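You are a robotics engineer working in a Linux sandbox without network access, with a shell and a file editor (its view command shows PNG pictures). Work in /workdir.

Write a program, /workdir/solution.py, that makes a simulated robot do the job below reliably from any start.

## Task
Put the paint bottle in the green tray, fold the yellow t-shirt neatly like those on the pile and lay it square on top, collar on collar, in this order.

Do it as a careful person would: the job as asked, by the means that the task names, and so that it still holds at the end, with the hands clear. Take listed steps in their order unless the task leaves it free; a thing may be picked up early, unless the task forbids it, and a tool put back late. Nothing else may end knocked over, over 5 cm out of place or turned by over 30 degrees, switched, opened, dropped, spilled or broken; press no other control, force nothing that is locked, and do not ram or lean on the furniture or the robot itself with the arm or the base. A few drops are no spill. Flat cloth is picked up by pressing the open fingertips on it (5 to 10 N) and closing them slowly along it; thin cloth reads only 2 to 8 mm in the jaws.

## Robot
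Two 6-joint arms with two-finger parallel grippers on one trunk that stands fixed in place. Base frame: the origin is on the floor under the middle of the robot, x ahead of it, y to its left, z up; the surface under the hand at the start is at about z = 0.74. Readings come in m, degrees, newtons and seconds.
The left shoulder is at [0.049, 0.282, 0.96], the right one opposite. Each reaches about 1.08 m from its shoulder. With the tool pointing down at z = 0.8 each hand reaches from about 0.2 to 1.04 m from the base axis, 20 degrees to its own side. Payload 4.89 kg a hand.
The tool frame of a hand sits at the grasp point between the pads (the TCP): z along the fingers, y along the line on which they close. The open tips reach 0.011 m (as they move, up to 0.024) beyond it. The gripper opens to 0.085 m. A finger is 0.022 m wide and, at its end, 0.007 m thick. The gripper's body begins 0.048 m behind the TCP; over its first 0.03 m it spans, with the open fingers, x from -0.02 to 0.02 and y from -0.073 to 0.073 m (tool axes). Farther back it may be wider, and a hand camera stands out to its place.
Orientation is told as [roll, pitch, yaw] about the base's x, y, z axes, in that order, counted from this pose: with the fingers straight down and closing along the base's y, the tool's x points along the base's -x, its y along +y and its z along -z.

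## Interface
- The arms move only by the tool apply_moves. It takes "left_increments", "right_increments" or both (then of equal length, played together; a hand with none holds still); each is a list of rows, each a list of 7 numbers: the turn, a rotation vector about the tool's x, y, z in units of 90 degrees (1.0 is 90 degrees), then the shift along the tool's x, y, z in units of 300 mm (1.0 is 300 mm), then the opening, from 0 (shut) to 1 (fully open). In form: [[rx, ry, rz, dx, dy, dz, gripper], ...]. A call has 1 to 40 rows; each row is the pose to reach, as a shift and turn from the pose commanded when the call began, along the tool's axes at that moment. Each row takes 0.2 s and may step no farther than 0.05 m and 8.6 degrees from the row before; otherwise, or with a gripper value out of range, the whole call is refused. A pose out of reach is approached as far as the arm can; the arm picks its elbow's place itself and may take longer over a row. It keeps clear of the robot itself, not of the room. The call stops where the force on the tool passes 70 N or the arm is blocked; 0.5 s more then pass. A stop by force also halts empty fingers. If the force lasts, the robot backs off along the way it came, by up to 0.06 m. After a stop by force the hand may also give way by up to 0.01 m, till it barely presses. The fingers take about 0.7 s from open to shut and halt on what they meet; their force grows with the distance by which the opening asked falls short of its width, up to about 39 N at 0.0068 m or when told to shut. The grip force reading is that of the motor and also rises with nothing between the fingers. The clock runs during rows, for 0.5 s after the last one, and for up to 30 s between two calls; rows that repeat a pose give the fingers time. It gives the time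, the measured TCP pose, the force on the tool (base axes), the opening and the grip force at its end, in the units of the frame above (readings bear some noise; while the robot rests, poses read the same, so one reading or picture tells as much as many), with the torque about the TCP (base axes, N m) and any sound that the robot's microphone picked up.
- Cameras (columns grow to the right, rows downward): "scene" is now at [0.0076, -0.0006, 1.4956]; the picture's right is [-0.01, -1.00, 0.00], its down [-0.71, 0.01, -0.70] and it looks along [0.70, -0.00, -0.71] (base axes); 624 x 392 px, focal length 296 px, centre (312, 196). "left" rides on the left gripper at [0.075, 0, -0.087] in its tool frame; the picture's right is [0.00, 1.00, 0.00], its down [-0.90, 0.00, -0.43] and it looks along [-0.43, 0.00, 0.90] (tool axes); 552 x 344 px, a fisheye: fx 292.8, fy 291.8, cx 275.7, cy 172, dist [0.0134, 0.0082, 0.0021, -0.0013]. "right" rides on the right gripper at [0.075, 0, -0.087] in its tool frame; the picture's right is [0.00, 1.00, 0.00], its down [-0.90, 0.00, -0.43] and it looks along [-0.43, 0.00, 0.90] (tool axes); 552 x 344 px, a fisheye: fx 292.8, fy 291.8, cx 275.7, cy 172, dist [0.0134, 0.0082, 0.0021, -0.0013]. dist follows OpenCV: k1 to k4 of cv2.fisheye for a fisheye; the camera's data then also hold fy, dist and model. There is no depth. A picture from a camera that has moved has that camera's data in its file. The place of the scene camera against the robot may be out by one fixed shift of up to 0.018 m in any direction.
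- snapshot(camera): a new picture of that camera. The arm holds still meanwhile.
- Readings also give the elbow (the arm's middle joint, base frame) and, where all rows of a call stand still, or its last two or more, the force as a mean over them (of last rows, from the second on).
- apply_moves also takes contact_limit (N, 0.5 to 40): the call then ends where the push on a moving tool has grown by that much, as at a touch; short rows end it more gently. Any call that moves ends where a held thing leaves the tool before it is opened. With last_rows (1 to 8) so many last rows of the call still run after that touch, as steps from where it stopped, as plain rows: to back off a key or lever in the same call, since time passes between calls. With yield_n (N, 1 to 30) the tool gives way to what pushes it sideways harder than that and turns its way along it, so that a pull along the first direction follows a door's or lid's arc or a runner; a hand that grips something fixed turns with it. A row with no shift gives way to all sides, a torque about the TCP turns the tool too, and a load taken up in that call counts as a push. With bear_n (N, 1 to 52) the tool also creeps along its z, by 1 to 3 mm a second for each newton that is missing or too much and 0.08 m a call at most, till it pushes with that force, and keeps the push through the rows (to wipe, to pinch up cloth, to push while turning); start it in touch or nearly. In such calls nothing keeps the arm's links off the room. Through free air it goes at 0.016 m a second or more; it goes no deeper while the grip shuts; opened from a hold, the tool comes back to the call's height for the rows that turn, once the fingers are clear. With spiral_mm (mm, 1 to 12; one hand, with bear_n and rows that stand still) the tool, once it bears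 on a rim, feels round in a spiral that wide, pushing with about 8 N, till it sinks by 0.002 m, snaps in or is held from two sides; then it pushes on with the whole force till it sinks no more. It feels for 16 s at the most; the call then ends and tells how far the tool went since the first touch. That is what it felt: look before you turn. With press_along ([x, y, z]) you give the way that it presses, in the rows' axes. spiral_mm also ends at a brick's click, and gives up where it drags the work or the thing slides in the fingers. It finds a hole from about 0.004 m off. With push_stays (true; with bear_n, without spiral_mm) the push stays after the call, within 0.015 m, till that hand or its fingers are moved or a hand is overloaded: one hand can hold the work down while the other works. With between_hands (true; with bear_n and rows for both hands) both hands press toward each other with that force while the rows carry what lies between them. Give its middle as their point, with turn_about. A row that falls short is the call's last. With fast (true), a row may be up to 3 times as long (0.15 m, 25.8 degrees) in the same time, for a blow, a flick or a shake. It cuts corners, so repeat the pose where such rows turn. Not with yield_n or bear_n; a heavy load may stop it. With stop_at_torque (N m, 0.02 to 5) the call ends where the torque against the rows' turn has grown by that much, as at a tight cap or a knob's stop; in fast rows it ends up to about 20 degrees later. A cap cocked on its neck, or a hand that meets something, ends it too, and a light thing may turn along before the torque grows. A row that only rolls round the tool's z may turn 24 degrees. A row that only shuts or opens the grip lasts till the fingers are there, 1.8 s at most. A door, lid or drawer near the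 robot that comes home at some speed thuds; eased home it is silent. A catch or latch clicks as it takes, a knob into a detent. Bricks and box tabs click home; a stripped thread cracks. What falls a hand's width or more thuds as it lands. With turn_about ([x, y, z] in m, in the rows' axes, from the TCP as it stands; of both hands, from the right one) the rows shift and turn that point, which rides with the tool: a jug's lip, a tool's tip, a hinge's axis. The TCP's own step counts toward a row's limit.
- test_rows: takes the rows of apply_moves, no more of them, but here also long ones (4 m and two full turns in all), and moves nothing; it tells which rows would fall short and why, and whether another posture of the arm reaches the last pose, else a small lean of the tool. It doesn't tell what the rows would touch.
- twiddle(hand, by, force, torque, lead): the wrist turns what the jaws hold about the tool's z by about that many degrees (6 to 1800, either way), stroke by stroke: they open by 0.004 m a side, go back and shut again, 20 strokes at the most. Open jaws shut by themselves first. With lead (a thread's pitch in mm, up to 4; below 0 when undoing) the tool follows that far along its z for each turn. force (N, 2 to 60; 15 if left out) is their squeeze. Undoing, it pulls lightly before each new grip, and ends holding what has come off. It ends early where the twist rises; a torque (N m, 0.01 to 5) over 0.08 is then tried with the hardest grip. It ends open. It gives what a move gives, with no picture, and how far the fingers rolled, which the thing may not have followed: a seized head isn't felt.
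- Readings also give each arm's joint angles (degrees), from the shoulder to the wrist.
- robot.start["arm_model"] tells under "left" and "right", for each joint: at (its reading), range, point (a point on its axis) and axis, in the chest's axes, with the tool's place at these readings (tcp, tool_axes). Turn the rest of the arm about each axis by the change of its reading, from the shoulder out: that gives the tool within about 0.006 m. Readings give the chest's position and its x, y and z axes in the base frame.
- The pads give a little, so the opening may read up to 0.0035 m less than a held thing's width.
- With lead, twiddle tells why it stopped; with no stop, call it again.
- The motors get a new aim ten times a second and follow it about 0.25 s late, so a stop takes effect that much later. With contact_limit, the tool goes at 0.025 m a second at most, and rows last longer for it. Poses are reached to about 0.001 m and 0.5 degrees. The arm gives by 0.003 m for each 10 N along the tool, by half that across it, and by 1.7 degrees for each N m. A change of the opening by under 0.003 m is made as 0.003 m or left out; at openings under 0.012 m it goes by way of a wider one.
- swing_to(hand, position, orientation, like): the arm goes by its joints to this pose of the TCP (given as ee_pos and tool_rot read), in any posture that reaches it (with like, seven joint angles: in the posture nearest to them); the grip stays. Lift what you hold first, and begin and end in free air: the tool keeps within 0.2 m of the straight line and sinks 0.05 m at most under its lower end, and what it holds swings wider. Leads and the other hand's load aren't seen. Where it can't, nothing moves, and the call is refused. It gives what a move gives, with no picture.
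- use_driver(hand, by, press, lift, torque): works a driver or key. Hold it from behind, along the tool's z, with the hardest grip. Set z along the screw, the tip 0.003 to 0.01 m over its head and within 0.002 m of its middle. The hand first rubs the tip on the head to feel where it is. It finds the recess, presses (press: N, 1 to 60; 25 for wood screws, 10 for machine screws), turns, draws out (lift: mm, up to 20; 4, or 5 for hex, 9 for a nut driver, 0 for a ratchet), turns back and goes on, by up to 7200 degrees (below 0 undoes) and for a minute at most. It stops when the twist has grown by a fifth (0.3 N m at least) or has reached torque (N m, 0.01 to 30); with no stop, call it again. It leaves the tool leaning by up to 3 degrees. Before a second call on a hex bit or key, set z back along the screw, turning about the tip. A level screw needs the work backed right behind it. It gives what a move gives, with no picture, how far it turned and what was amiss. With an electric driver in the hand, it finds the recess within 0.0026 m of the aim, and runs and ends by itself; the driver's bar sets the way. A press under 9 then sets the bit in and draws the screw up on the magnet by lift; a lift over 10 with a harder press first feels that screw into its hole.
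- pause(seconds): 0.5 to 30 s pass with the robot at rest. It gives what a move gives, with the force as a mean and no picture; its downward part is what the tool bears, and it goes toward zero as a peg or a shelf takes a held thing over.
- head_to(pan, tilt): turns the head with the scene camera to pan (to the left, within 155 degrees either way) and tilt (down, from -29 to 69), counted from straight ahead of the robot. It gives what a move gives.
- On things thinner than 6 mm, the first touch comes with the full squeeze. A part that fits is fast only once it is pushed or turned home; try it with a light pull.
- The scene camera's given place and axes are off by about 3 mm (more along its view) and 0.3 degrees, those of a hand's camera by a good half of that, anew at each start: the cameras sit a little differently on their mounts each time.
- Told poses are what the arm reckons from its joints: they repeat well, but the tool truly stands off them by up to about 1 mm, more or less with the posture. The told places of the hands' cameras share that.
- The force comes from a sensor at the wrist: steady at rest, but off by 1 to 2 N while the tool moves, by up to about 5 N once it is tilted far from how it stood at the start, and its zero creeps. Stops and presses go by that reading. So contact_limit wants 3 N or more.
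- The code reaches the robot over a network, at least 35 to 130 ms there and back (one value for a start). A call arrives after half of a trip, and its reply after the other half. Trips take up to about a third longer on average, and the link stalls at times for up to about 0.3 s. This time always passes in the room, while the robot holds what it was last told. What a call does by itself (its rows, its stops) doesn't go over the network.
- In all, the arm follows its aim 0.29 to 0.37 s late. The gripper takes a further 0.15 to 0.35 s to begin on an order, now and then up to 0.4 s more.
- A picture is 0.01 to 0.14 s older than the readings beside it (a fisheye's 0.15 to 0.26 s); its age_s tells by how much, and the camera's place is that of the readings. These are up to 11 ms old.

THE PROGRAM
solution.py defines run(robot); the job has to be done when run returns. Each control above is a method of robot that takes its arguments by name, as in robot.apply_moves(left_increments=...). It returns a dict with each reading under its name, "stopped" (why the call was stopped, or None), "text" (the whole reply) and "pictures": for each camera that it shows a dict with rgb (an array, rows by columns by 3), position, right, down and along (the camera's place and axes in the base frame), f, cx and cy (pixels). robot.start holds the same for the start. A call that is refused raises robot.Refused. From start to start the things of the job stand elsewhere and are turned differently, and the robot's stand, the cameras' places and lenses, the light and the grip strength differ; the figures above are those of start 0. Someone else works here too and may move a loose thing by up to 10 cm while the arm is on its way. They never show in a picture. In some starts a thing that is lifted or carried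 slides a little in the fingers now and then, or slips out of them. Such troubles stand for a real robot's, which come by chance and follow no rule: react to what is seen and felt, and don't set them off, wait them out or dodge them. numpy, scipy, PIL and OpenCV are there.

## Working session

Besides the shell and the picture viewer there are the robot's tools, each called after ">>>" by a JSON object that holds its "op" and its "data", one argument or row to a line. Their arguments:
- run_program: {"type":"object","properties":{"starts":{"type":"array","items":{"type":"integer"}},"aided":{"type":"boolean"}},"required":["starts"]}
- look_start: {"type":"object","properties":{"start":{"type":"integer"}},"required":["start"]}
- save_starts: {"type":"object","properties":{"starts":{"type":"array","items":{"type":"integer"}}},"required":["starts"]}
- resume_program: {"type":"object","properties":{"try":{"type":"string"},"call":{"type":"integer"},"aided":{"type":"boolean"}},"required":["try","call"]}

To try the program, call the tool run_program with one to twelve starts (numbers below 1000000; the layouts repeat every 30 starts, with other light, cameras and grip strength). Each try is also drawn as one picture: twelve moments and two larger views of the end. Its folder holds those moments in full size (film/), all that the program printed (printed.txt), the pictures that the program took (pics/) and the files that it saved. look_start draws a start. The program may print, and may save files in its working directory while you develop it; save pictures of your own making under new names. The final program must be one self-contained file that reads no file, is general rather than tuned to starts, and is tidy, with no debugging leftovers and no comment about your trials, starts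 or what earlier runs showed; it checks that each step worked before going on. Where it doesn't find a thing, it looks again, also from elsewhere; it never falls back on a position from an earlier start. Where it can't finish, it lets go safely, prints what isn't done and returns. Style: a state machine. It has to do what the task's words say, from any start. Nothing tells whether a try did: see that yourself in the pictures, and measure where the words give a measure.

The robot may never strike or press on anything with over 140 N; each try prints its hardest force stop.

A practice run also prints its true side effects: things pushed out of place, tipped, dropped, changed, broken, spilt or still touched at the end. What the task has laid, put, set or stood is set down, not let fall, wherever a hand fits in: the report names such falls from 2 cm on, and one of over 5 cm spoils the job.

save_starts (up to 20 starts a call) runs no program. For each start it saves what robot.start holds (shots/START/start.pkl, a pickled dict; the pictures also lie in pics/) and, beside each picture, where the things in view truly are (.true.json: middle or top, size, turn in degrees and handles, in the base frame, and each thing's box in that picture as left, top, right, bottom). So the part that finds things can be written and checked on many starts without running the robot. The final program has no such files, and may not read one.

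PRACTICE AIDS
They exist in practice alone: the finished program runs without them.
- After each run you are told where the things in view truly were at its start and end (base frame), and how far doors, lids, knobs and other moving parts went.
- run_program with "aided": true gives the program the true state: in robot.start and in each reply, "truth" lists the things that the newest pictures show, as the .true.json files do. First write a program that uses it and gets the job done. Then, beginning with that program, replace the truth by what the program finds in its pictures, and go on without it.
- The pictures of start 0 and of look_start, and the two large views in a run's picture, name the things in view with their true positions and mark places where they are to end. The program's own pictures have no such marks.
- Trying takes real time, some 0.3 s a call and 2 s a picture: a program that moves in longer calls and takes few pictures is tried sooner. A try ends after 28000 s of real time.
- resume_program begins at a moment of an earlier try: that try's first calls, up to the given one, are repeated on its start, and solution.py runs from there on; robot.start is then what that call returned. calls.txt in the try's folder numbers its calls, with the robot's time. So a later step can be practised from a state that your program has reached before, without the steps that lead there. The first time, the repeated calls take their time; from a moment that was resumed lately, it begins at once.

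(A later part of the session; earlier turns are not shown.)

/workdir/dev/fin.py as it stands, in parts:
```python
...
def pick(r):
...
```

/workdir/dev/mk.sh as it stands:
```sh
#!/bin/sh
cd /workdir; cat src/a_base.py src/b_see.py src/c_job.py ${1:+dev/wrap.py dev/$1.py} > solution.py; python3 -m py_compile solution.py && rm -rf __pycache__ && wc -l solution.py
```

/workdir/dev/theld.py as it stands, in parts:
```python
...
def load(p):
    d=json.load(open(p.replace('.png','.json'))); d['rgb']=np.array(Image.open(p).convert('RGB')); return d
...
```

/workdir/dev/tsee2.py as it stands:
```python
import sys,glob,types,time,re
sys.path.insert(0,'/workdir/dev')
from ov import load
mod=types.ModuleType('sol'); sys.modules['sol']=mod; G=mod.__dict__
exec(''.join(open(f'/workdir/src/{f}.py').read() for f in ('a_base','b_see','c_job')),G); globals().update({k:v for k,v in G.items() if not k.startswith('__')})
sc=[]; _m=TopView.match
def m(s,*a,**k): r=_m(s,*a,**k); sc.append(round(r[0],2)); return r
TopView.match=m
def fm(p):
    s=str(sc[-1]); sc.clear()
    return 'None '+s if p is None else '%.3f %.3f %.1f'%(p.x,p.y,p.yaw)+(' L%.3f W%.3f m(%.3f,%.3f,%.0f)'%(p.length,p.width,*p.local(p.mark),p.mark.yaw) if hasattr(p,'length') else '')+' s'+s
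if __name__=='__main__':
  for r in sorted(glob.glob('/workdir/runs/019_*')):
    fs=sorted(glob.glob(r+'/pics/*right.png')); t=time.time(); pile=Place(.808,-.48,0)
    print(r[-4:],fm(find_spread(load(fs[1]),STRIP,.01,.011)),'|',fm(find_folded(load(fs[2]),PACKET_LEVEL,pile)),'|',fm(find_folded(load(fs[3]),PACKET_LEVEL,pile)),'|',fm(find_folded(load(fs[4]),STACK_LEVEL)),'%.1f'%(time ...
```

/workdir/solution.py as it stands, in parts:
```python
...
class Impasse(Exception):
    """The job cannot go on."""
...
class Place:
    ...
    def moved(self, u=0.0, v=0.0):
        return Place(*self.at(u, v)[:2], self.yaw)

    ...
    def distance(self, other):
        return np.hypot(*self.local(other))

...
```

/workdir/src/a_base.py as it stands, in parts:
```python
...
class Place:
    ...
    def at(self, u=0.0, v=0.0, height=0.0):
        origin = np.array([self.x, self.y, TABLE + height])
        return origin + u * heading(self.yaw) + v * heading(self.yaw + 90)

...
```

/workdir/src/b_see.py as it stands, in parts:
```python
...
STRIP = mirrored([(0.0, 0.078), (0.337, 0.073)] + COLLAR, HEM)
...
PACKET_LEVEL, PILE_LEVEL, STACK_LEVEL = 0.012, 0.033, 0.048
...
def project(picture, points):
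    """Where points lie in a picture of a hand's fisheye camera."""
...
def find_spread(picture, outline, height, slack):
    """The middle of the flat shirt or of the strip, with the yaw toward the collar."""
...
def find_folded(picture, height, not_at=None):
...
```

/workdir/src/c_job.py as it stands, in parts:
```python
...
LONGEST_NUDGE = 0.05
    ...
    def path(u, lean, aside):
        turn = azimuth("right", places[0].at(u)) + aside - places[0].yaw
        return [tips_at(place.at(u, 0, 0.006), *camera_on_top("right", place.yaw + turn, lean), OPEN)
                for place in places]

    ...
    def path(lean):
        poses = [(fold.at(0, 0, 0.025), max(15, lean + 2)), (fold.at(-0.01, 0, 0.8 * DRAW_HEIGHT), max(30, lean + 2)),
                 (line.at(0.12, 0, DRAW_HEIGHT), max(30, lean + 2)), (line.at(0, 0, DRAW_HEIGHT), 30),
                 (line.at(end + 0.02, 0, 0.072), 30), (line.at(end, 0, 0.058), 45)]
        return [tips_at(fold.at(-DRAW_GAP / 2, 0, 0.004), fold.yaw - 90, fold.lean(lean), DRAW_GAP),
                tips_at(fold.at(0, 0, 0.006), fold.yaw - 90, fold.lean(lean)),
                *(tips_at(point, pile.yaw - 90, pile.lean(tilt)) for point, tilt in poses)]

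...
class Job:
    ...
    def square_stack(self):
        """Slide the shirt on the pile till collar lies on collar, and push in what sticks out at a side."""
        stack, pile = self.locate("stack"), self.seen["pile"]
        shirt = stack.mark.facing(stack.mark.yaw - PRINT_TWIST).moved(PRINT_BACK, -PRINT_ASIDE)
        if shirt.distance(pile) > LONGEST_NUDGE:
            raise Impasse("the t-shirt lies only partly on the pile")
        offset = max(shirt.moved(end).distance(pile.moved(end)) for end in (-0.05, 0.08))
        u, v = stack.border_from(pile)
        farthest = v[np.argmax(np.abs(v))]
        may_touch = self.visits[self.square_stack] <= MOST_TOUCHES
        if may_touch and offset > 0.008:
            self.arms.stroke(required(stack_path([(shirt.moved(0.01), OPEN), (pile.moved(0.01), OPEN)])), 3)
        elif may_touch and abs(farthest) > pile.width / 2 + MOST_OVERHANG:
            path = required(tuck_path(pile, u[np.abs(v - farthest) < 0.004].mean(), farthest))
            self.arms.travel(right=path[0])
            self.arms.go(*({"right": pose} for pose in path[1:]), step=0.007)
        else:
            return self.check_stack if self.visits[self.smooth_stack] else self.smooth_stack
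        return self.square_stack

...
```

View /workdir/runs/042_start3249/film.png

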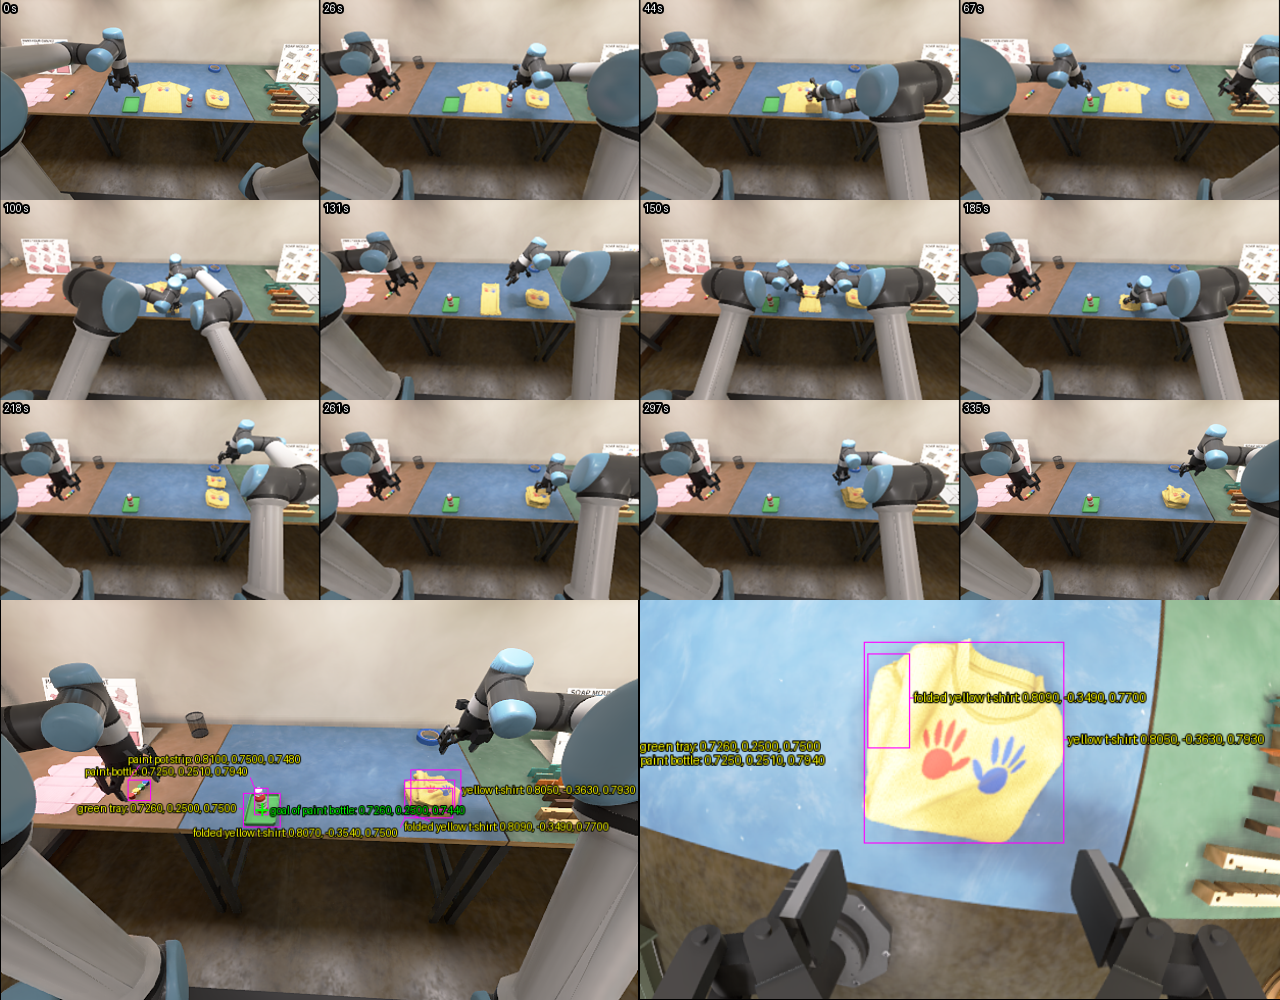

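```bash
cd /workdir; python3 - <<'E'
p='src/c_job.py'; s=open(p).read()
old='''        if shirt.distance(pile) > LONGEST_NUDGE:
            raise Impasse("the t-shirt lies only partly on the pile")
        offset = max(shirt.moved(end).distance(pile.moved(end)) for end in (-0.05, 0.08))
'''
new='''        offset = max(shirt.moved(end).distance(pile.moved(end)) for end in (-0.05, 0.08))
        if offset > LONGEST_NUDGE:
            raise Impasse("the t-shirt lies only partly on the pile")
'''
assert old in s; open(p,'w').write(s.replace(old,new))
E
sh dev/mk.sh; python3 dev/fake2.py 0 5 10 22 2>&1 | tail -12; cp solution.py dev/final_043.py; diff dev/final_038.py solution.py; cat dev/fin.py | head -70
ls runs | grep -o 'start[0-9]*' | sed 's/start//' | sort -n | uniq | tail -5
```

```text
971 solution.py
0 t=352 calls=97 B r45 | shift -0.000 lean 8 | (0.225, 0.225) | slide() 26 | draw 8 | Done.
5 t=342 calls=97 B r45 | shift -0.040 lean 24 | (0.195, 0.21) | slide() 32 | slide() 34 | draw 22 | Done.
10 t=338 calls=97 B r45 | shift -0.000 lean 8 | (0.195, 0.225) | slide() 38 | TAPE 0.009 | draw 12 | Done.
22 t=347 calls=96 B r45 | shift -0.000 lean 8 | (0.225, 0.225) | slide() 26 | draw 8 | Done.
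920,921d919
<         u, v = stack.border_from(pile)
<         farthest = v[np.argmax(np.abs(v))]
924,926c922,925
<         if self.visits[self.square_stack] > MOST_TOUCHES:
<             return self.smooth_stack
<         if offset > 0.008:
---
>         u, v = stack.border_from(pile)
>         farthest = v[np.argmax(np.abs(v))]
>         may_touch = self.visits[self.square_stack] <= MOST_TOUCHES
>         if may_touch and offset > 0.008:
928c927
<         elif abs(farthest) > pile.width / 2 + MOST_OVERHANG:
---
>         elif may_touch and abs(farthest) > pile.width / 2 + MOST_OVERHANG:
933c932
<             return self.smooth_stack
---
>             return self.check_stack if self.visits[self.smooth_stack] else self.smooth_stack
940c939
<         return self.check_stack
---
>         return self.square_stack
944c943
<         stack, pile = self.locate("stack"), self.seen["pile"]
---
>         stack, pile = self.seen["stack"], self.seen["pile"]
"""fin.py NNN col... : sheet from an unaided run's own pictures. col = strip, pk0, pk, pile, st0, st (last). prints measures"""
import sys,glob,re,os
sys.path.insert(0,'/workdir/dev')
from tsee2 import *
from PIL import Image
def shots(r):
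    fs=[f for f in sorted(glob.glob(r+'/pics/*.png')) if not os.path.basename(f).startswith('000')]
    gaps=[]; n=0
    for l in open(r+'/calls.txt'):
        if 'snapshot' in l: gaps.append(n); n=0
        elif 'apply_moves' in l: n+=1
    assert len(gaps)==len(fs),(r,len(gaps),len(fs))
    return fs,gaps
def pick(r):
    fs,gaps=shots(r); out={}
    # the draw: a long run of moves that follows two plain looks
    ds=[i for i in range(3,len(fs)) if gaps[i]>=7 and gaps[i-1]<=2 and gaps[i-2]<=2 and gaps[i-3]>=5]
    d=ds[-1]; out.update(st0=fs[d],pk=fs[d-1],pile=fs[d-2]); e=d
    while e+1<len(fs) and gaps[e+1]>=3: e+=1
    out['st']=fs[e]; out['st1']=fs[max(d,e-1)]; out['n']=e-d
    big=[i for i in range(d) if gaps[i]>=7 and i+1<d]
    k=[i for i in big if i-1 in big][-1]; out['pk0']=fs[k]; out['strip']=fs[k-1]
    return out
def draw(pic,p,lev,label,half=.12,px=.0009,L=.089):
    n=266; px=2*half/n; t=half-np.arange(n)*px; U,V=np.meshgrid(t,t,indexing='ij')
    im=cv2.remap(np.ascontiguousarray(pic['rgb']),*project(pic,p.at(U[...,None],V[...,None],lev)),cv2.INTER_CUBIC)
    im=(255*(im/255.)**1.6).astype(np.uint8)
    for e,c in ((0,(255,0,255)),(.025,(0,255,255))):
        a,b=L+e,.0815+e; cv2.rectangle(im,(int((half-b)/px),int((half-a)/px)),(int((half+b)/px),int((half+a)/px)),c,1)
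    cv2.putText(im,label,(3,n-4),0,.45,(255,255,255),1); return im
f=lambda a:'('+','.join('%d'%round(x) for x in a)+')'
def one(a):
    r,cols=a; n=r.split('start')[-1]
    try: P=pick(r)
    except Exception as e: return n+' no draw '+repr(e),[np.zeros((266,266,3),np.uint8)]*len(cols)
    pics={k:load(v) for k,v in P.items() if k!='n'}
    cam=lambda k:below_camera(pics[k])
    pile=find_folded(pics['pile'],PILE_LEVEL); pk=find_folded(pics['pk'],PACKET_LEVEL)
    # tell the two apart: the packet is the farther one
    if pile is None or pk is None or pile.distance(pk)<.1:
        a=pile or pk; b=find_folded(pics['pk'],PACKET_LEVEL,a)
        if b.x>a.x: pk=b; pile=find_folded(pics['pile'],PILE_LEVEL,pk)
        else: pile=find_folded(pics['pile'],PILE_LEVEL,a); pk=find_folded(pics['pk'],PACKET_LEVEL,pile)
    elif pile.x>pk.x: pile,pk=find_folded(pics['pile'],PILE_LEVEL,pile),find_folded(pics['pk'],PACKET_LEVEL,pk)
    pk0=find_folded(pics['pk0'],PACKET_LEVEL,pile)
    s=f"{n} L{int(n)%30} pk0{f([pk0.length*1e3,pk0.width*1e3])} berth{f([*np.multiply(pile.local(pk),1e3),wrap(pk.yaw-pile.yaw)])}{f([pk.length*1e3,pk.width*1e3])} strokes {P['n']}"
    for k in ('st0','st'):
        st=find_folded(pics[k],STACK_LEVEL); u,v=TopView(pics[k],pile,.14,STACK_LEVEL,.001).cloth_border()
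        s+=f" | {k}"
        if st: s+=f" {f([st.length*1e3,st.width*1e3])} mk{f([*np.multiply(pile.local(st.mark),1e3),wrap(st.mark.yaw-pile.yaw)])}"
        s+=f" over[fold,collar,R,L]{f([-u.min()*1e3-89,u.max()*1e3-89,-v.min()*1e3-81.5,v.max()*1e3-81.5])}"
    T=[]
    for c in cols:
        if c=='strip': T.append(draw(pics[c],find_spread(pics[c],STRIP,.01,.011),.01,n+' '+c,half=.2,L=.178))
        else: T.append(draw(pics[c],dict(pk0=pk0,pk=pk).get(c,pile),dict(pk0=.012,pk=.012,pile=.033).get(c,.048),n+' '+c))
    return s,T
if __name__=='__main__':
    from multiprocessing import Pool
    runs=sorted(sum((glob.glob(f'/workdir/runs/{k}_*') for k in sys.argv[1].split(',')),[]),key=lambda p:int(p.split('start')[-1])); cols=sys.argv[2:] or ['st']
    with Pool(4) as p: R=p.map(one,[(r,cols) for r in runs])
    for s,_ in R: print(s)
    rows=[]
    for i in range(0,len(R),6):
        for c in range(len(cols)):
            row=[T[c] for _,T in R[i:i+6]]; rows.append(np.hstack(row+[row[0]*0]*(6-len(row))))
    Image.fromarray(np.vstack(rows)).save('/workdir/pics/o.png')
3242
3245
3249
3250
3251
```

>>> {"op": "run_program", "data": {
  "starts": [3252,3253,3254,3255,3256,3257,3258,3259,3260,3261,3262,3263]
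}}

```text
start 3252: the program ran to its end; ended at 296 s after 114 calls; force stops 0; side effects: none; picture: runs/043_start3252/film.png
truly, at the start (base frame, m): paint bottle middle [0.766, -0.253, 0.79], turned -69.0 degrees; green tray inside top [0.707, 0.142, 0.744], turned -82.0 degrees; yellow t-shirt middle [0.799, -0.075, 0.742], its own corners (two of the hem, then the upper outer ends) [[0.616, 0.06, 0.742], [0.616, -0.21, 0.745], [0.886, -0.285, 0.743], [0.887, 0.134, 0.743]], the middle of its top edge [0.96, -0.075, 0.742], 100% lying open; folded yellow t-shirt middle [0.767, -0.446, 0.77], turned -122.0 degrees; green tray middle [0.707, 0.142, 0.75], turned -82.0 degrees; folded yellow t-shirt middle [0.765, -0.44, 0.75], turned -125.0 degrees
truly, at the end (base frame, m): paint bottle middle [0.705, 0.146, 0.794], turned -36.0 degrees; green tray inside top [0.707, 0.142, 0.744], turned -82.0 degrees; yellow t-shirt middle [0.76, -0.439, 0.791], its own corners (two of the hem, then the upper outer ends) [[0.853, -0.451, 0.789], [0.799, -0.506, 0.791], [0.815, -0.433, 0.793], [0.765, -0.478, 0.791]], the middle of its top edge [0.831, -0.49, 0.786], 29% lying open; folded yellow t-shirt middle [0.767, -0.443, 0.77], turned -121.0 degrees; folded yellow t-shirt middle [0.765, -0.438, 0.75], turned -124.0 degrees; paint pot strip middle [0.76, 0.65, 0.748], turned -12.0 degrees
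Done.

start 3253: the program ran to its end; ended at 343 s after 129 calls; force stops 0; side effects: none; picture: runs/043_start3253/film.png
truly, at the start (base frame, m): paint bottle middle [0.74, -0.209, 0.79], turned -101.0 degrees; green tray inside top [0.746, 0.192, 0.744], turned -105.0 degrees; yellow t-shirt middle [0.849, -0.025, 0.742], its own corners (two of the hem, then the upper outer ends) [[0.666, 0.11, 0.742], [0.667, -0.159, 0.745], [0.936, -0.234, 0.743], [0.936, 0.184, 0.743]], the middle of its top edge [1.01, -0.025, 0.742], 100% lying open; green tray middle [0.746, 0.192, 0.75], turned -105.0 degrees; folded yellow t-shirt middle [0.89, -0.357, 0.77], turned -71.0 degrees; folded yellow t-shirt middle [0.886, -0.349, 0.75], turned -74.0 degrees
truly, at the end (base frame, m): paint bottle middle [0.746, 0.195, 0.794], turned -74.0 degrees; green tray inside top [0.746, 0.192, 0.744], turned -105.0 degrees; yellow t-shirt middle [0.882, -0.354, 0.791], its own corners (two of the hem, then the upper outer ends) [[0.95, -0.283, 0.787], [0.965, -0.358, 0.79], [0.899, -0.304, 0.793], [0.921, -0.353, 0.786]], the middle of its top edge [0.964, -0.326, 0.785], 28% lying open; paint pot strip middle [0.81, 0.7, 0.748], turned -12.0 degrees; folded yellow t-shirt middle [0.892, -0.358, 0.77], turned -73.0 degrees; folded yellow t-shirt middle [0.888, -0.35, 0.75], turned -75.0 degrees; green tray middle [0.746, 0.192, 0.75], turned -105.0 degrees
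Done.

start 3254: the program ran to its end; ended at 342 s after 131 calls; force stops 0; side effects: none; picture: runs/043_start3254/film.png
truly, at the start (base frame, m): paint bottle middle [0.738, -0.298, 0.79], turned -83.0 degrees; green tray inside top [0.737, 0.165, 0.744], turned -87.0 degrees; yellow t-shirt middle [0.849, -0.075, 0.742], its own corners (two of the hem, then the upper outer ends) [[0.666, 0.059, 0.742], [0.666, -0.21, 0.745], [0.936, -0.285, 0.743], [0.937, 0.134, 0.743]], the middle of its top edge [1.01, -0.075, 0.742], 100% lying open; green tray middle [0.737, 0.165, 0.75], turned -87.0 degrees; folded yellow t-shirt middle [0.851, -0.471, 0.77], turned -68.0 degrees; folded yellow t-shirt middle [0.846, -0.464, 0.75], turned -71.0 degrees
truly, at the end (base frame, m): paint bottle middle [0.739, 0.166, 0.794], turned -50.0 degrees; green tray inside top [0.737, 0.165, 0.744], turned -87.0 degrees; yellow t-shirt middle [0.843, -0.476, 0.791], its own corners (two of the hem, then the upper outer ends) [[0.911, -0.411, 0.79], [0.92, -0.481, 0.79], [0.865, -0.428, 0.793], [0.883, -0.472, 0.788]], the middle of its top edge [0.925, -0.45, 0.782], 28% lying open; folded yellow t-shirt middle [0.851, -0.471, 0.77], turned -68.0 degrees; folded yellow t-shirt middle [0.846, -0.464, 0.75], turned -71.0 degrees; paint pot strip middle [0.81, 0.65, 0.748], turned -12.0 degrees
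Done.

start 3255: the program ran to its end; ended at 283 s after 109 calls; force stops 0; side effects: none; picture: runs/043_start3255/film.png
truly, at the start (base frame, m): paint bottle middle [0.689, -0.305, 0.79], turned -73.0 degrees; green tray inside top [0.672, 0.115, 0.744], turned -91.0 degrees; yellow t-shirt middle [0.798, -0.125, 0.742], its own corners (two of the hem, then the upper outer ends) [[0.616, 0.01, 0.742], [0.616, -0.26, 0.745], [0.886, -0.335, 0.743], [0.886, 0.084, 0.743]], the middle of its top edge [0.959, -0.125, 0.742], 100% lying open; folded yellow t-shirt middle [0.75, -0.482, 0.77], turned -120.0 degrees; folded yellow t-shirt middle [0.747, -0.478, 0.75], turned -123.0 degrees; green tray middle [0.672, 0.115, 0.75], turned -91.0 degrees
truly, at the end (base frame, m): paint bottle middle [0.672, 0.116, 0.794], turned -39.0 degrees; green tray inside top [0.672, 0.115, 0.744], turned -91.0 degrees; yellow t-shirt middle [0.743, -0.474, 0.791], its own corners (two of the hem, then the upper outer ends) [[0.842, -0.484, 0.79], [0.788, -0.54, 0.79], [0.8, -0.461, 0.794], [0.739, -0.53, 0.79]], the middle of its top edge [0.822, -0.517, 0.785], 28% lying open; folded yellow t-shirt middle [0.75, -0.482, 0.77], turned -120.0 degrees; folded yellow t-shirt middle [0.747, -0.478, 0.75], turned -123.0 degrees; paint pot strip middle [0.76, 0.6, 0.748], turned -12.0 degrees
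Done.

start 3256: the program ran to its end; ended at 339 s after 125 calls; force stops 0; side effects: none; picture: runs/043_start3256/film.png
truly, at the start (base frame, m): paint bottle middle [0.693, -0.184, 0.79], turned -54.0 degrees; green tray inside top [0.878, 0.316, 0.744], turned -89.0 degrees; yellow t-shirt middle [0.849, 0.025, 0.742], its own corners (two of the hem, then the upper outer ends) [[0.667, 0.159, 0.742], [0.666, -0.11, 0.745], [0.936, -0.185, 0.743], [0.937, 0.234, 0.743]], the middle of its top edge [1.01, 0.025, 0.742], 100% lying open; folded yellow t-shirt middle [0.865, -0.351, 0.77], turned -82.0 degrees; green tray middle [0.878, 0.316, 0.75], turned -89.0 degrees; folded yellow t-shirt middle [0.863, -0.344, 0.75], turned -85.0 degrees
truly, at the end (base frame, m): paint bottle middle [0.882, 0.318, 0.794], turned -17.0 degrees; green tray inside top [0.878, 0.316, 0.744], turned -89.0 degrees; yellow t-shirt middle [0.854, -0.35, 0.792], its own corners (two of the hem, then the upper outer ends) [[0.927, -0.282, 0.795], [0.929, -0.368, 0.79], [0.9, -0.315, 0.791], [0.901, -0.362, 0.788]], the middle of its top edge [0.94, -0.341, 0.782], 28% lying open; folded yellow t-shirt middle [0.864, -0.343, 0.77], turned -77.0 degrees; long wall middle [0.683, -0.83, 0.762], turned 90.0 degrees; folded yellow t-shirt middle [0.861, -0.336, 0.75], turned -80.0 degrees; paint pot strip middle [0.81, 0.75, 0.748], turned -12.0 degrees; long wall middle [0.735, -0.83, 0.762], turned -90.0 degrees
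Done.

start 3257: the program ran to its end; ended at 310 s after 117 calls; force stops 0; side effects: none; picture: runs/043_start3257/film.png
truly, at the start (base frame, m): paint bottle middle [0.807, -0.247, 0.79], turned -58.0 degrees; green tray inside top [0.744, 0.256, 0.744], turned -94.0 degrees; yellow t-shirt middle [0.799, -0.025, 0.742], its own corners (two of the hem, then the upper outer ends) [[0.617, 0.11, 0.742], [0.616, -0.16, 0.745], [0.886, -0.235, 0.743], [0.887, 0.184, 0.743]], the middle of its top edge [0.96, -0.025, 0.742], 100% lying open; green tray middle [0.744, 0.256, 0.75], turned -94.0 degrees; folded yellow t-shirt middle [0.736, -0.447, 0.77], turned -101.0 degrees; folded yellow t-shirt middle [0.733, -0.451, 0.75], turned -103.0 degrees
truly, at the end (base frame, m): paint bottle middle [0.745, 0.257, 0.794], turned -24.0 degrees; green tray inside top [0.744, 0.256, 0.744], turned -94.0 degrees; yellow t-shirt middle [0.724, -0.443, 0.791], its own corners (two of the hem, then the upper outer ends) [[0.818, -0.432, 0.787], [0.796, -0.491, 0.79], [0.762, -0.405, 0.794], [0.742, -0.497, 0.79]], the middle of its top edge [0.811, -0.458, 0.787], 27% lying open; folded yellow t-shirt middle [0.736, -0.447, 0.77], turned -101.0 degrees; folded yellow t-shirt middle [0.733, -0.451, 0.75], turned -103.0 degrees; paint pot strip middle [0.76, 0.7, 0.748], turned -12.0 degrees; green tray middle [0.744, 0.256, 0.75], turned -94.0 degrees
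Done.

start 3258: the program ran to its end; ended at 301 s after 113 calls; force stops 0; side effects: none; picture: runs/043_start3258/film.png
truly, at the start (base frame, m): paint bottle middle [0.862, -0.237, 0.79], turned -92.0 degrees; green tray inside top [0.861, 0.215, 0.744], turned -109.0 degrees; yellow t-shirt middle [0.899, -0.075, 0.742], its own corners (two of the hem, then the upper outer ends) [[0.716, 0.059, 0.742], [0.716, -0.21, 0.745], [0.986, -0.285, 0.743], [0.987, 0.134, 0.743]], the middle of its top edge [1.06, -0.075, 0.742], 100% lying open; folded yellow t-shirt middle [0.844, -0.45, 0.77], turned -109.0 degrees; folded yellow t-shirt middle [0.841, -0.452, 0.75], turned -111.0 degrees; green tray middle [0.861, 0.215, 0.75], turned -109.0 degrees
truly, at the end (base frame, m): paint bottle middle [0.861, 0.215, 0.794], turned -65.0 degrees; green tray inside top [0.861, 0.215, 0.744], turned -109.0 degrees; yellow t-shirt middle [0.834, -0.446, 0.791], its own corners (two of the hem, then the upper outer ends) [[0.928, -0.44, 0.787], [0.888, -0.505, 0.789], [0.887, -0.419, 0.795], [0.855, -0.496, 0.789]], the middle of its top edge [0.922, -0.464, 0.787], 28% lying open; folded yellow t-shirt middle [0.844, -0.45, 0.77], turned -109.0 degrees; folded yellow t-shirt middle [0.841, -0.452, 0.75], turned -111.0 degrees; paint pot strip middle [0.86, 0.65, 0.748], turned -12.0 degrees
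Done.

start 3259: the program ran to its end; ended at 325 s after 119 calls; force stops 0; side effects: none; picture: runs/043_start3259/film.png
truly, at the start (base frame, m): paint bottle middle [0.752, -0.14, 0.79], turned -110.0 degrees; green tray inside top [0.688, 0.299, 0.744], turned -108.0 degrees; yellow t-shirt middle [0.799, 0.075, 0.742], its own corners (two of the hem, then the upper outer ends) [[0.617, 0.21, 0.742], [0.616, -0.06, 0.745], [0.886, -0.135, 0.743], [0.887, 0.284, 0.743]], the middle of its top edge [0.96, 0.075, 0.742], 100% lying open; green tray middle [0.688, 0.299, 0.75], turned -108.0 degrees; folded yellow t-shirt middle [0.758, -0.31, 0.77], turned -96.0 degrees; folded yellow t-shirt middle [0.755, -0.312, 0.75], turned -98.0 degrees
truly, at the end (base frame, m): paint bottle middle [0.686, 0.299, 0.794], turned -79.0 degrees; green tray inside top [0.688, 0.299, 0.744], turned -108.0 degrees; yellow t-shirt middle [0.749, -0.304, 0.791], its own corners (two of the hem, then the upper outer ends) [[0.83, -0.268, 0.792], [0.823, -0.342, 0.789], [0.797, -0.272, 0.796], [0.788, -0.321, 0.789]], the middle of its top edge [0.832, -0.317, 0.783], 29% lying open; green tray middle [0.688, 0.299, 0.75], turned -108.0 degrees; folded yellow t-shirt middle [0.758, -0.31, 0.77], turned -96.0 degrees; long wall middle [0.633, -0.78, 0.762], turned 90.0 degrees; folded yellow t-shirt middle [0.755, -0.312, 0.75], turned -98.0 degrees; long wall middle [0.685, -0.78, 0.762], turned -90.0 degrees; end wall middle [0.733, -0.805, 0.762], turned -90.0 degrees; paint pot strip middle [0.76, 0.8, 0.748], turned -12.0 degrees
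Done.

start 3260: the program ran to its end; ended at 326 s after 123 calls; force stops 0; side effects: none; picture: runs/043_start3260/film.png
truly, at the start (base frame, m): paint bottle middle [0.845, -0.292, 0.79], turned -99.0 degrees; green tray inside top [0.798, 0.201, 0.744], turned -66.0 degrees; yellow t-shirt middle [0.849, -0.075, 0.742], its own corners (two of the hem, then the upper outer ends) [[0.666, 0.059, 0.742], [0.666, -0.21, 0.745], [0.936, -0.285, 0.743], [0.937, 0.134, 0.743]], the middle of its top edge [1.01, -0.075, 0.742], 100% lying open; green tray middle [0.798, 0.201, 0.75], turned -66.0 degrees; folded yellow t-shirt middle [0.824, -0.49, 0.77], turned -112.0 degrees; folded yellow t-shirt middle [0.822, -0.49, 0.75], turned -115.0 degrees
truly, at the end (base frame, m): paint bottle middle [0.798, 0.203, 0.794], turned -66.0 degrees; green tray inside top [0.798, 0.201, 0.744], turned -66.0 degrees; yellow t-shirt middle [0.815, -0.483, 0.791], its own corners (two of the hem, then the upper outer ends) [[0.912, -0.474, 0.787], [0.88, -0.535, 0.79], [0.864, -0.463, 0.794], [0.824, -0.538, 0.79]], the middle of its top edge [0.898, -0.513, 0.787], 29% lying open; folded yellow t-shirt middle [0.824, -0.49, 0.77], turned -112.0 degrees; folded yellow t-shirt middle [0.822, -0.49, 0.75], turned -115.0 degrees; paint pot strip middle [0.81, 0.65, 0.748], turned -12.0 degrees
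Done.

start 3261: the program ran to its end; ended at 311 s after 112 calls; force stops 0; side effects: none; picture: runs/043_start3261/film.png
truly, at the start (base frame, m): paint bottle middle [0.713, -0.317, 0.79], turned -129.0 degrees; green tray inside top [0.779, 0.146, 0.744], turned -103.0 degrees; yellow t-shirt middle [0.849, -0.125, 0.742], its own corners (two of the hem, then the upper outer ends) [[0.666, 0.01, 0.742], [0.667, -0.259, 0.745], [0.936, -0.334, 0.743], [0.936, 0.084, 0.743]], the middle of its top edge [1.01, -0.125, 0.742], 100% lying open; green tray middle [0.779, 0.146, 0.75], turned -103.0 degrees; folded yellow t-shirt middle [0.824, -0.549, 0.77], turned -63.0 degrees; folded yellow t-shirt middle [0.819, -0.544, 0.75], turned -65.0 degrees
truly, at the end (base frame, m): paint bottle middle [0.777, 0.149, 0.794], turned -95.0 degrees; green tray inside top [0.779, 0.146, 0.744], turned -103.0 degrees; yellow t-shirt middle [0.818, -0.55, 0.792], its own corners (two of the hem, then the upper outer ends) [[0.871, -0.474, 0.784], [0.897, -0.546, 0.79], [0.833, -0.496, 0.794], [0.863, -0.554, 0.787]], the middle of its top edge [0.897, -0.517, 0.782], 28% lying open; folded yellow t-shirt middle [0.825, -0.554, 0.77], turned -65.0 degrees; folded yellow t-shirt middle [0.82, -0.546, 0.75], turned -67.0 degrees; paint pot strip middle [0.81, 0.6, 0.748], turned -12.0 degrees
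Done.

start 3262: the program ran to its end; ended at 358 s after 130 calls; force stops 0; side effects: none; picture: runs/043_start3262/film.png
truly, at the start (base frame, m): paint bottle middle [0.701, -0.248, 0.79], turned -67.0 degrees; green tray inside top [0.719, 0.261, 0.744], turned -68.0 degrees; yellow t-shirt middle [0.799, -0.025, 0.742], its own corners (two of the hem, then the upper outer ends) [[0.617, 0.11, 0.742], [0.616, -0.16, 0.745], [0.886, -0.235, 0.743], [0.887, 0.184, 0.743]], the middle of its top edge [0.96, -0.025, 0.742], 100% lying open; green tray middle [0.719, 0.261, 0.75], turned -68.0 degrees; folded yellow t-shirt middle [0.767, -0.439, 0.77], turned -73.0 degrees; folded yellow t-shirt middle [0.763, -0.431, 0.75], turned -76.0 degrees
truly, at the end (base frame, m): paint bottle middle [0.718, 0.265, 0.794], turned -32.0 degrees; green tray inside top [0.719, 0.261, 0.744], turned -68.0 degrees; yellow t-shirt middle [0.763, -0.439, 0.791], its own corners (two of the hem, then the upper outer ends) [[0.822, -0.368, 0.788], [0.839, -0.461, 0.79], [0.806, -0.405, 0.793], [0.812, -0.444, 0.788]], the middle of its top edge [0.85, -0.413, 0.781], 30% lying open; folded yellow t-shirt middle [0.767, -0.44, 0.77], turned -74.0 degrees; folded yellow t-shirt middle [0.763, -0.432, 0.75], turned -77.0 degrees; paint pot strip middle [0.76, 0.7, 0.748], turned -12.0 degrees; green tray middle [0.719, 0.261, 0.75], turned -68.0 degrees
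Done.

start 3263: the program ran to its end; ended at 299 s after 111 calls; force stops 0; side effects: none; picture: runs/043_start3263/film.png
truly, at the start (base frame, m): paint bottle middle [0.678, -0.243, 0.79], turned -80.0 degrees; green tray inside top [0.749, 0.187, 0.744], turned -59.0 degrees; yellow t-shirt middle [0.849, -0.075, 0.742], its own corners (two of the hem, then the upper outer ends) [[0.666, 0.06, 0.742], [0.667, -0.209, 0.745], [0.936, -0.284, 0.743], [0.936, 0.134, 0.743]], the middle of its top edge [1.01, -0.075, 0.742], 100% lying open; green tray middle [0.749, 0.187, 0.75], turned -59.0 degrees
truly, at the end (base frame, m): paint bottle middle [0.75, 0.192, 0.794], turned -50.0 degrees; green tray inside top [0.749, 0.187, 0.744], turned -59.0 degrees; yellow t-shirt middle [0.859, -0.432, 0.793], its own corners (two of the hem, then the upper outer ends) [[0.952, -0.417, 0.783], [0.92, -0.491, 0.791], [0.906, -0.408, 0.796], [0.896, -0.458, 0.793]], the middle of its top edge [0.941, -0.452, 0.782], 28% lying open; paint pot strip middle [0.81, 0.65, 0.748], turned -12.0 degrees; folded yellow t-shirt middle [0.861, -0.439, 0.77], turned -107.0 degrees; folded yellow t-shirt middle [0.858, -0.443, 0.75], turned -109.0 degrees; green tray middle [0.749, 0.187, 0.75], turned -59.0 degrees
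Done.
```

```bash
cd /workdir; python3 dev/fin.py 043 st0 st
```

```text
3252 L12 pk0(175,174) berth(224,6,1)(183,166) strokes 2 | st0 (192,170) mk(-21,-4,-1) over[fold,collar,R,L](6,9,12,-2) | st (188,171) mk(-25,0,2) over[fold,collar,R,L](7,4,4,4)
3253 L13 pk0(175,161) berth(209,3,1)(183,155) strokes 4 | st0 (186,167) mk(-26,10,9) over[fold,collar,R,L](5,9,-8,12) | st (185,167) mk(-26,5,4) over[fold,collar,R,L](1,8,-6,8)
3254 L14 pk0(174,157) berth(225,4,1)(182,152) strokes 4 | st0 (185,171) mk(-24,0,-3) over[fold,collar,R,L](4,7,12,-2) | st (179,167) mk(-25,-1,0) over[fold,collar,R,L](1,1,6,-2)
3255 L15 pk0(176,164) berth(223,1,2)(182,157) strokes 1 | st0 (190,166) mk(-27,6,0) over[fold,collar,R,L](6,6,-2,4) | st (187,166) mk(-27,6,1) over[fold,collar,R,L](4,6,-2,4)
3256 L16 pk0(179,166) berth(209,3,1)(185,163) strokes 3 | st0 (191,183) mk(-25,-8,-9) over[fold,collar,R,L](13,11,23,-4) | st (190,172) mk(-27,-1,2) over[fold,collar,R,L](7,4,4,6)
3257 L17 pk0(176,159) berth(222,3,0)(181,155) strokes 2 | st0 (192,160) mk(-35,7,1) over[fold,collar,R,L](13,1,-6,2) | st (189,164) mk(-30,5,2) over[fold,collar,R,L](7,4,0,2)
3258 L18 pk0(175,165) berth(224,5,1)(180,159) strokes 1 | st0 (190,170) mk(-26,4,4) over[fold,collar,R,L](6,6,0,6) | st (187,170) mk(-26,4,4) over[fold,collar,R,L](5,6,0,6)
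3259 L19 pk0(177,163) berth(223,9,0)(182,167) strokes 3 | st0 (184,174) mk(-30,-1,8) over[fold,collar,R,L](9,3,-2,12) | st (182,172) mk(-28,-1,4) over[fold,collar,R,L](5,3,0,6)
3260 L20 pk0(180,162) berth(222,2,2)(182,158) strokes 3 | st0 (189,168) mk(-28,6,6) over[fold,collar,R,L](10,7,-6,10) | st (185,174) mk(-28,2,4) over[fold,collar,R,L](8,6,0,10)
3261 L21 pk0(176,161) berth(225,4,1)(186,153) strokes 2 | st0 (187,168) mk(-26,4,4) over[fold,collar,R,L](2,6,-6,12) | st (184,169) mk(-27,-1,1) over[fold,collar,R,L](2,4,2,4)
3262 L22 pk0(182,168) berth(223,4,2)(190,167) strokes 4 | st0 (193,173) mk(-16,5,6) over[fold,collar,R,L](1,15,-2,12) | st (187,176) mk(-20,1,2) over[fold,collar,R,L](2,9,4,8)
3263 L23 pk0(177,161) berth(222,3,1)(182,160) strokes 2 | st0 (187,165) mk(-26,7,2) over[fold,collar,R,L](2,10,-6,10) | st (186,162) mk(-27,6,0) over[fold,collar,R,L](1,8,-4,4)
```

View /workdir/pics/o.png

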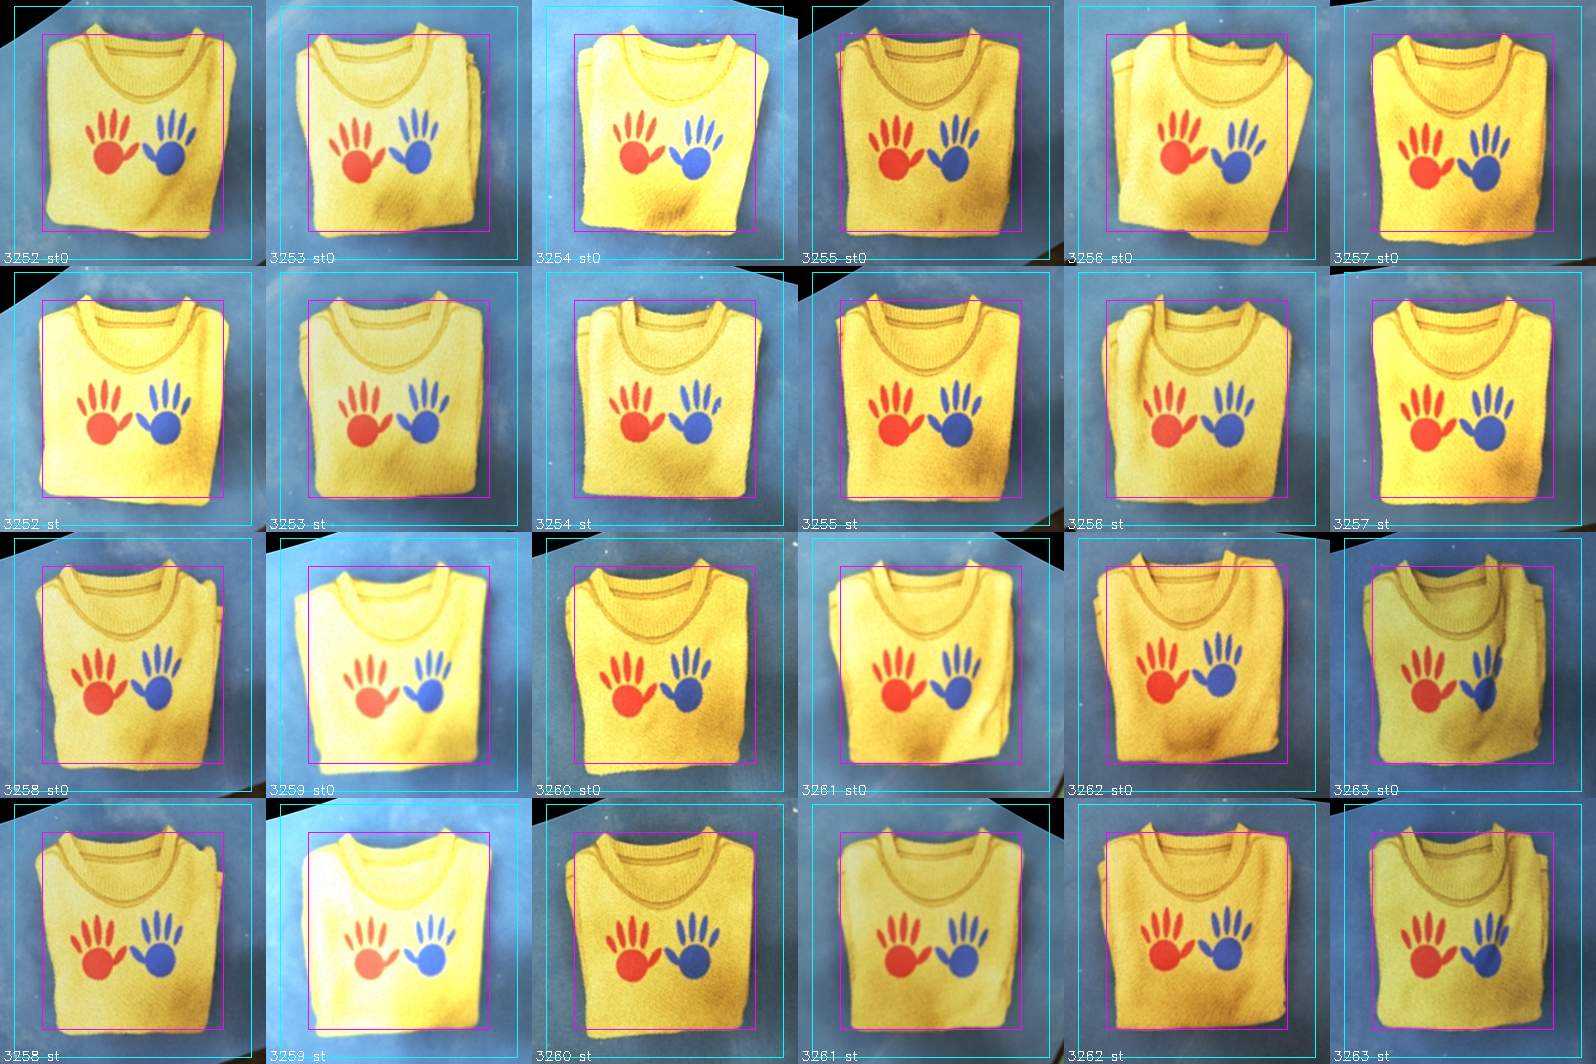

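```bash
cd /workdir
cat > dev/fin2.py <<'E'
"""fin2.py start,start,.. col... : like fin.py for chosen unaided starts"""
import sys,glob
sys.path.insert(0,'/workdir/dev')
from fin import *
if __name__=='__main__':
    from multiprocessing import Pool
    runs=[sorted(glob.glob(f'/workdir/runs/*_start{k}'))[0] for k in sys.argv[1].split(',')]; cols=sys.argv[2:]
    with Pool(4) as p: R=p.map(one,[(r,cols) for r in runs])
    rows=[]
    for i in range(0,len(R),6):
        for c in range(len(cols)):
            row=[T[c] for _,T in R[i:i+6]]; rows.append(np.hstack(row+[row[0]*0]*(6-len(row))))
    Image.fromarray(np.vstack(rows)).save('/workdir/pics/o.png')
E
python3 dev/fin2.py 3263,3212,3249,3006,3020,3119 strip pk0 pk st0
```

```text
(no output)
```

View /workdir/pics/o.png

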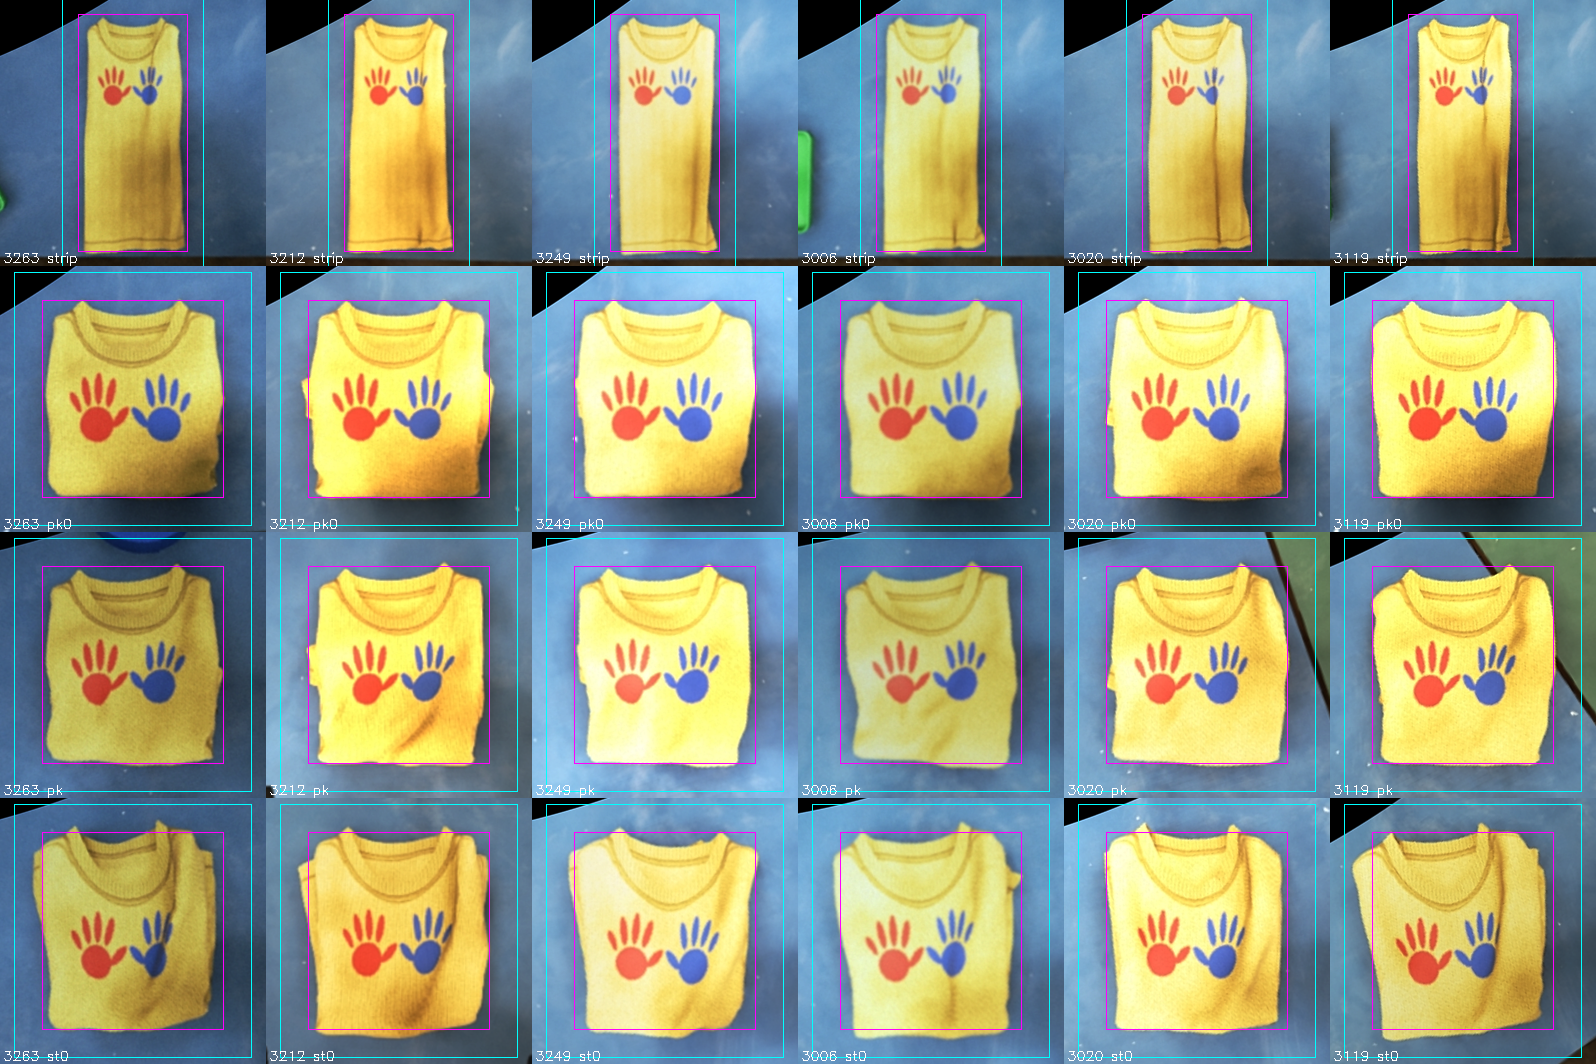

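```bash
cd /workdir; cat > dev/strips.py <<'E'
"""strips.py NNN,NNN : strip (big) over stack for each unaided run"""
import sys,glob
sys.path.insert(0,'/workdir/dev')
from fin import *
def tile(pic,p,lev,hu,hv,px):
    U,V=np.meshgrid(hu-np.arange(int(2*hu/px))*px,hv-np.arange(int(2*hv/px))*px,indexing='ij')
    im=cv2.remap(np.ascontiguousarray(pic['rgb']),*project(pic,p.at(U[...,None],V[...,None],lev)),cv2.INTER_CUBIC).astype(np.float32)
    g=im[...,0]*.5+im[...,1]*.5; m=np.median(g[np.abs(U)+np.abs(V)<.08])
    return (255*np.clip(im/m*.85,0,1)**2.2).astype(np.uint8)
def both(r):
    P=pick(r); s=load(P['strip']); t=load(P['st']); px=.0014
    a=tile(s,find_spread(s,STRIP,.01,.011),.01,.19,.092,px); b=tile(t,find_folded(t,STACK_LEVEL),.048,.1,.092,px)
    im=np.vstack([a,b]); cv2.putText(im,r.split('start')[-1],(3,12),0,.45,(255,255,255),1); return im
if __name__=='__main__':
    from multiprocessing import Pool
    runs=sorted(sum((glob.glob(f'/workdir/runs/{k}_*') for k in sys.argv[1].split(',')),[]),key=lambda p:int(p.split('start')[-1]))
    with Pool(4) as p: T=p.map(both,runs)
    T+=[T[0]*0]*(-len(T)%12)
    Image.fromarray(np.vstack([np.hstack(T[i:i+12]) for i in range(0,len(T),12)])).save('/workdir/pics/o.png')
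E
python3 dev/strips.py 038,040,043
```

```text
(no output)
```

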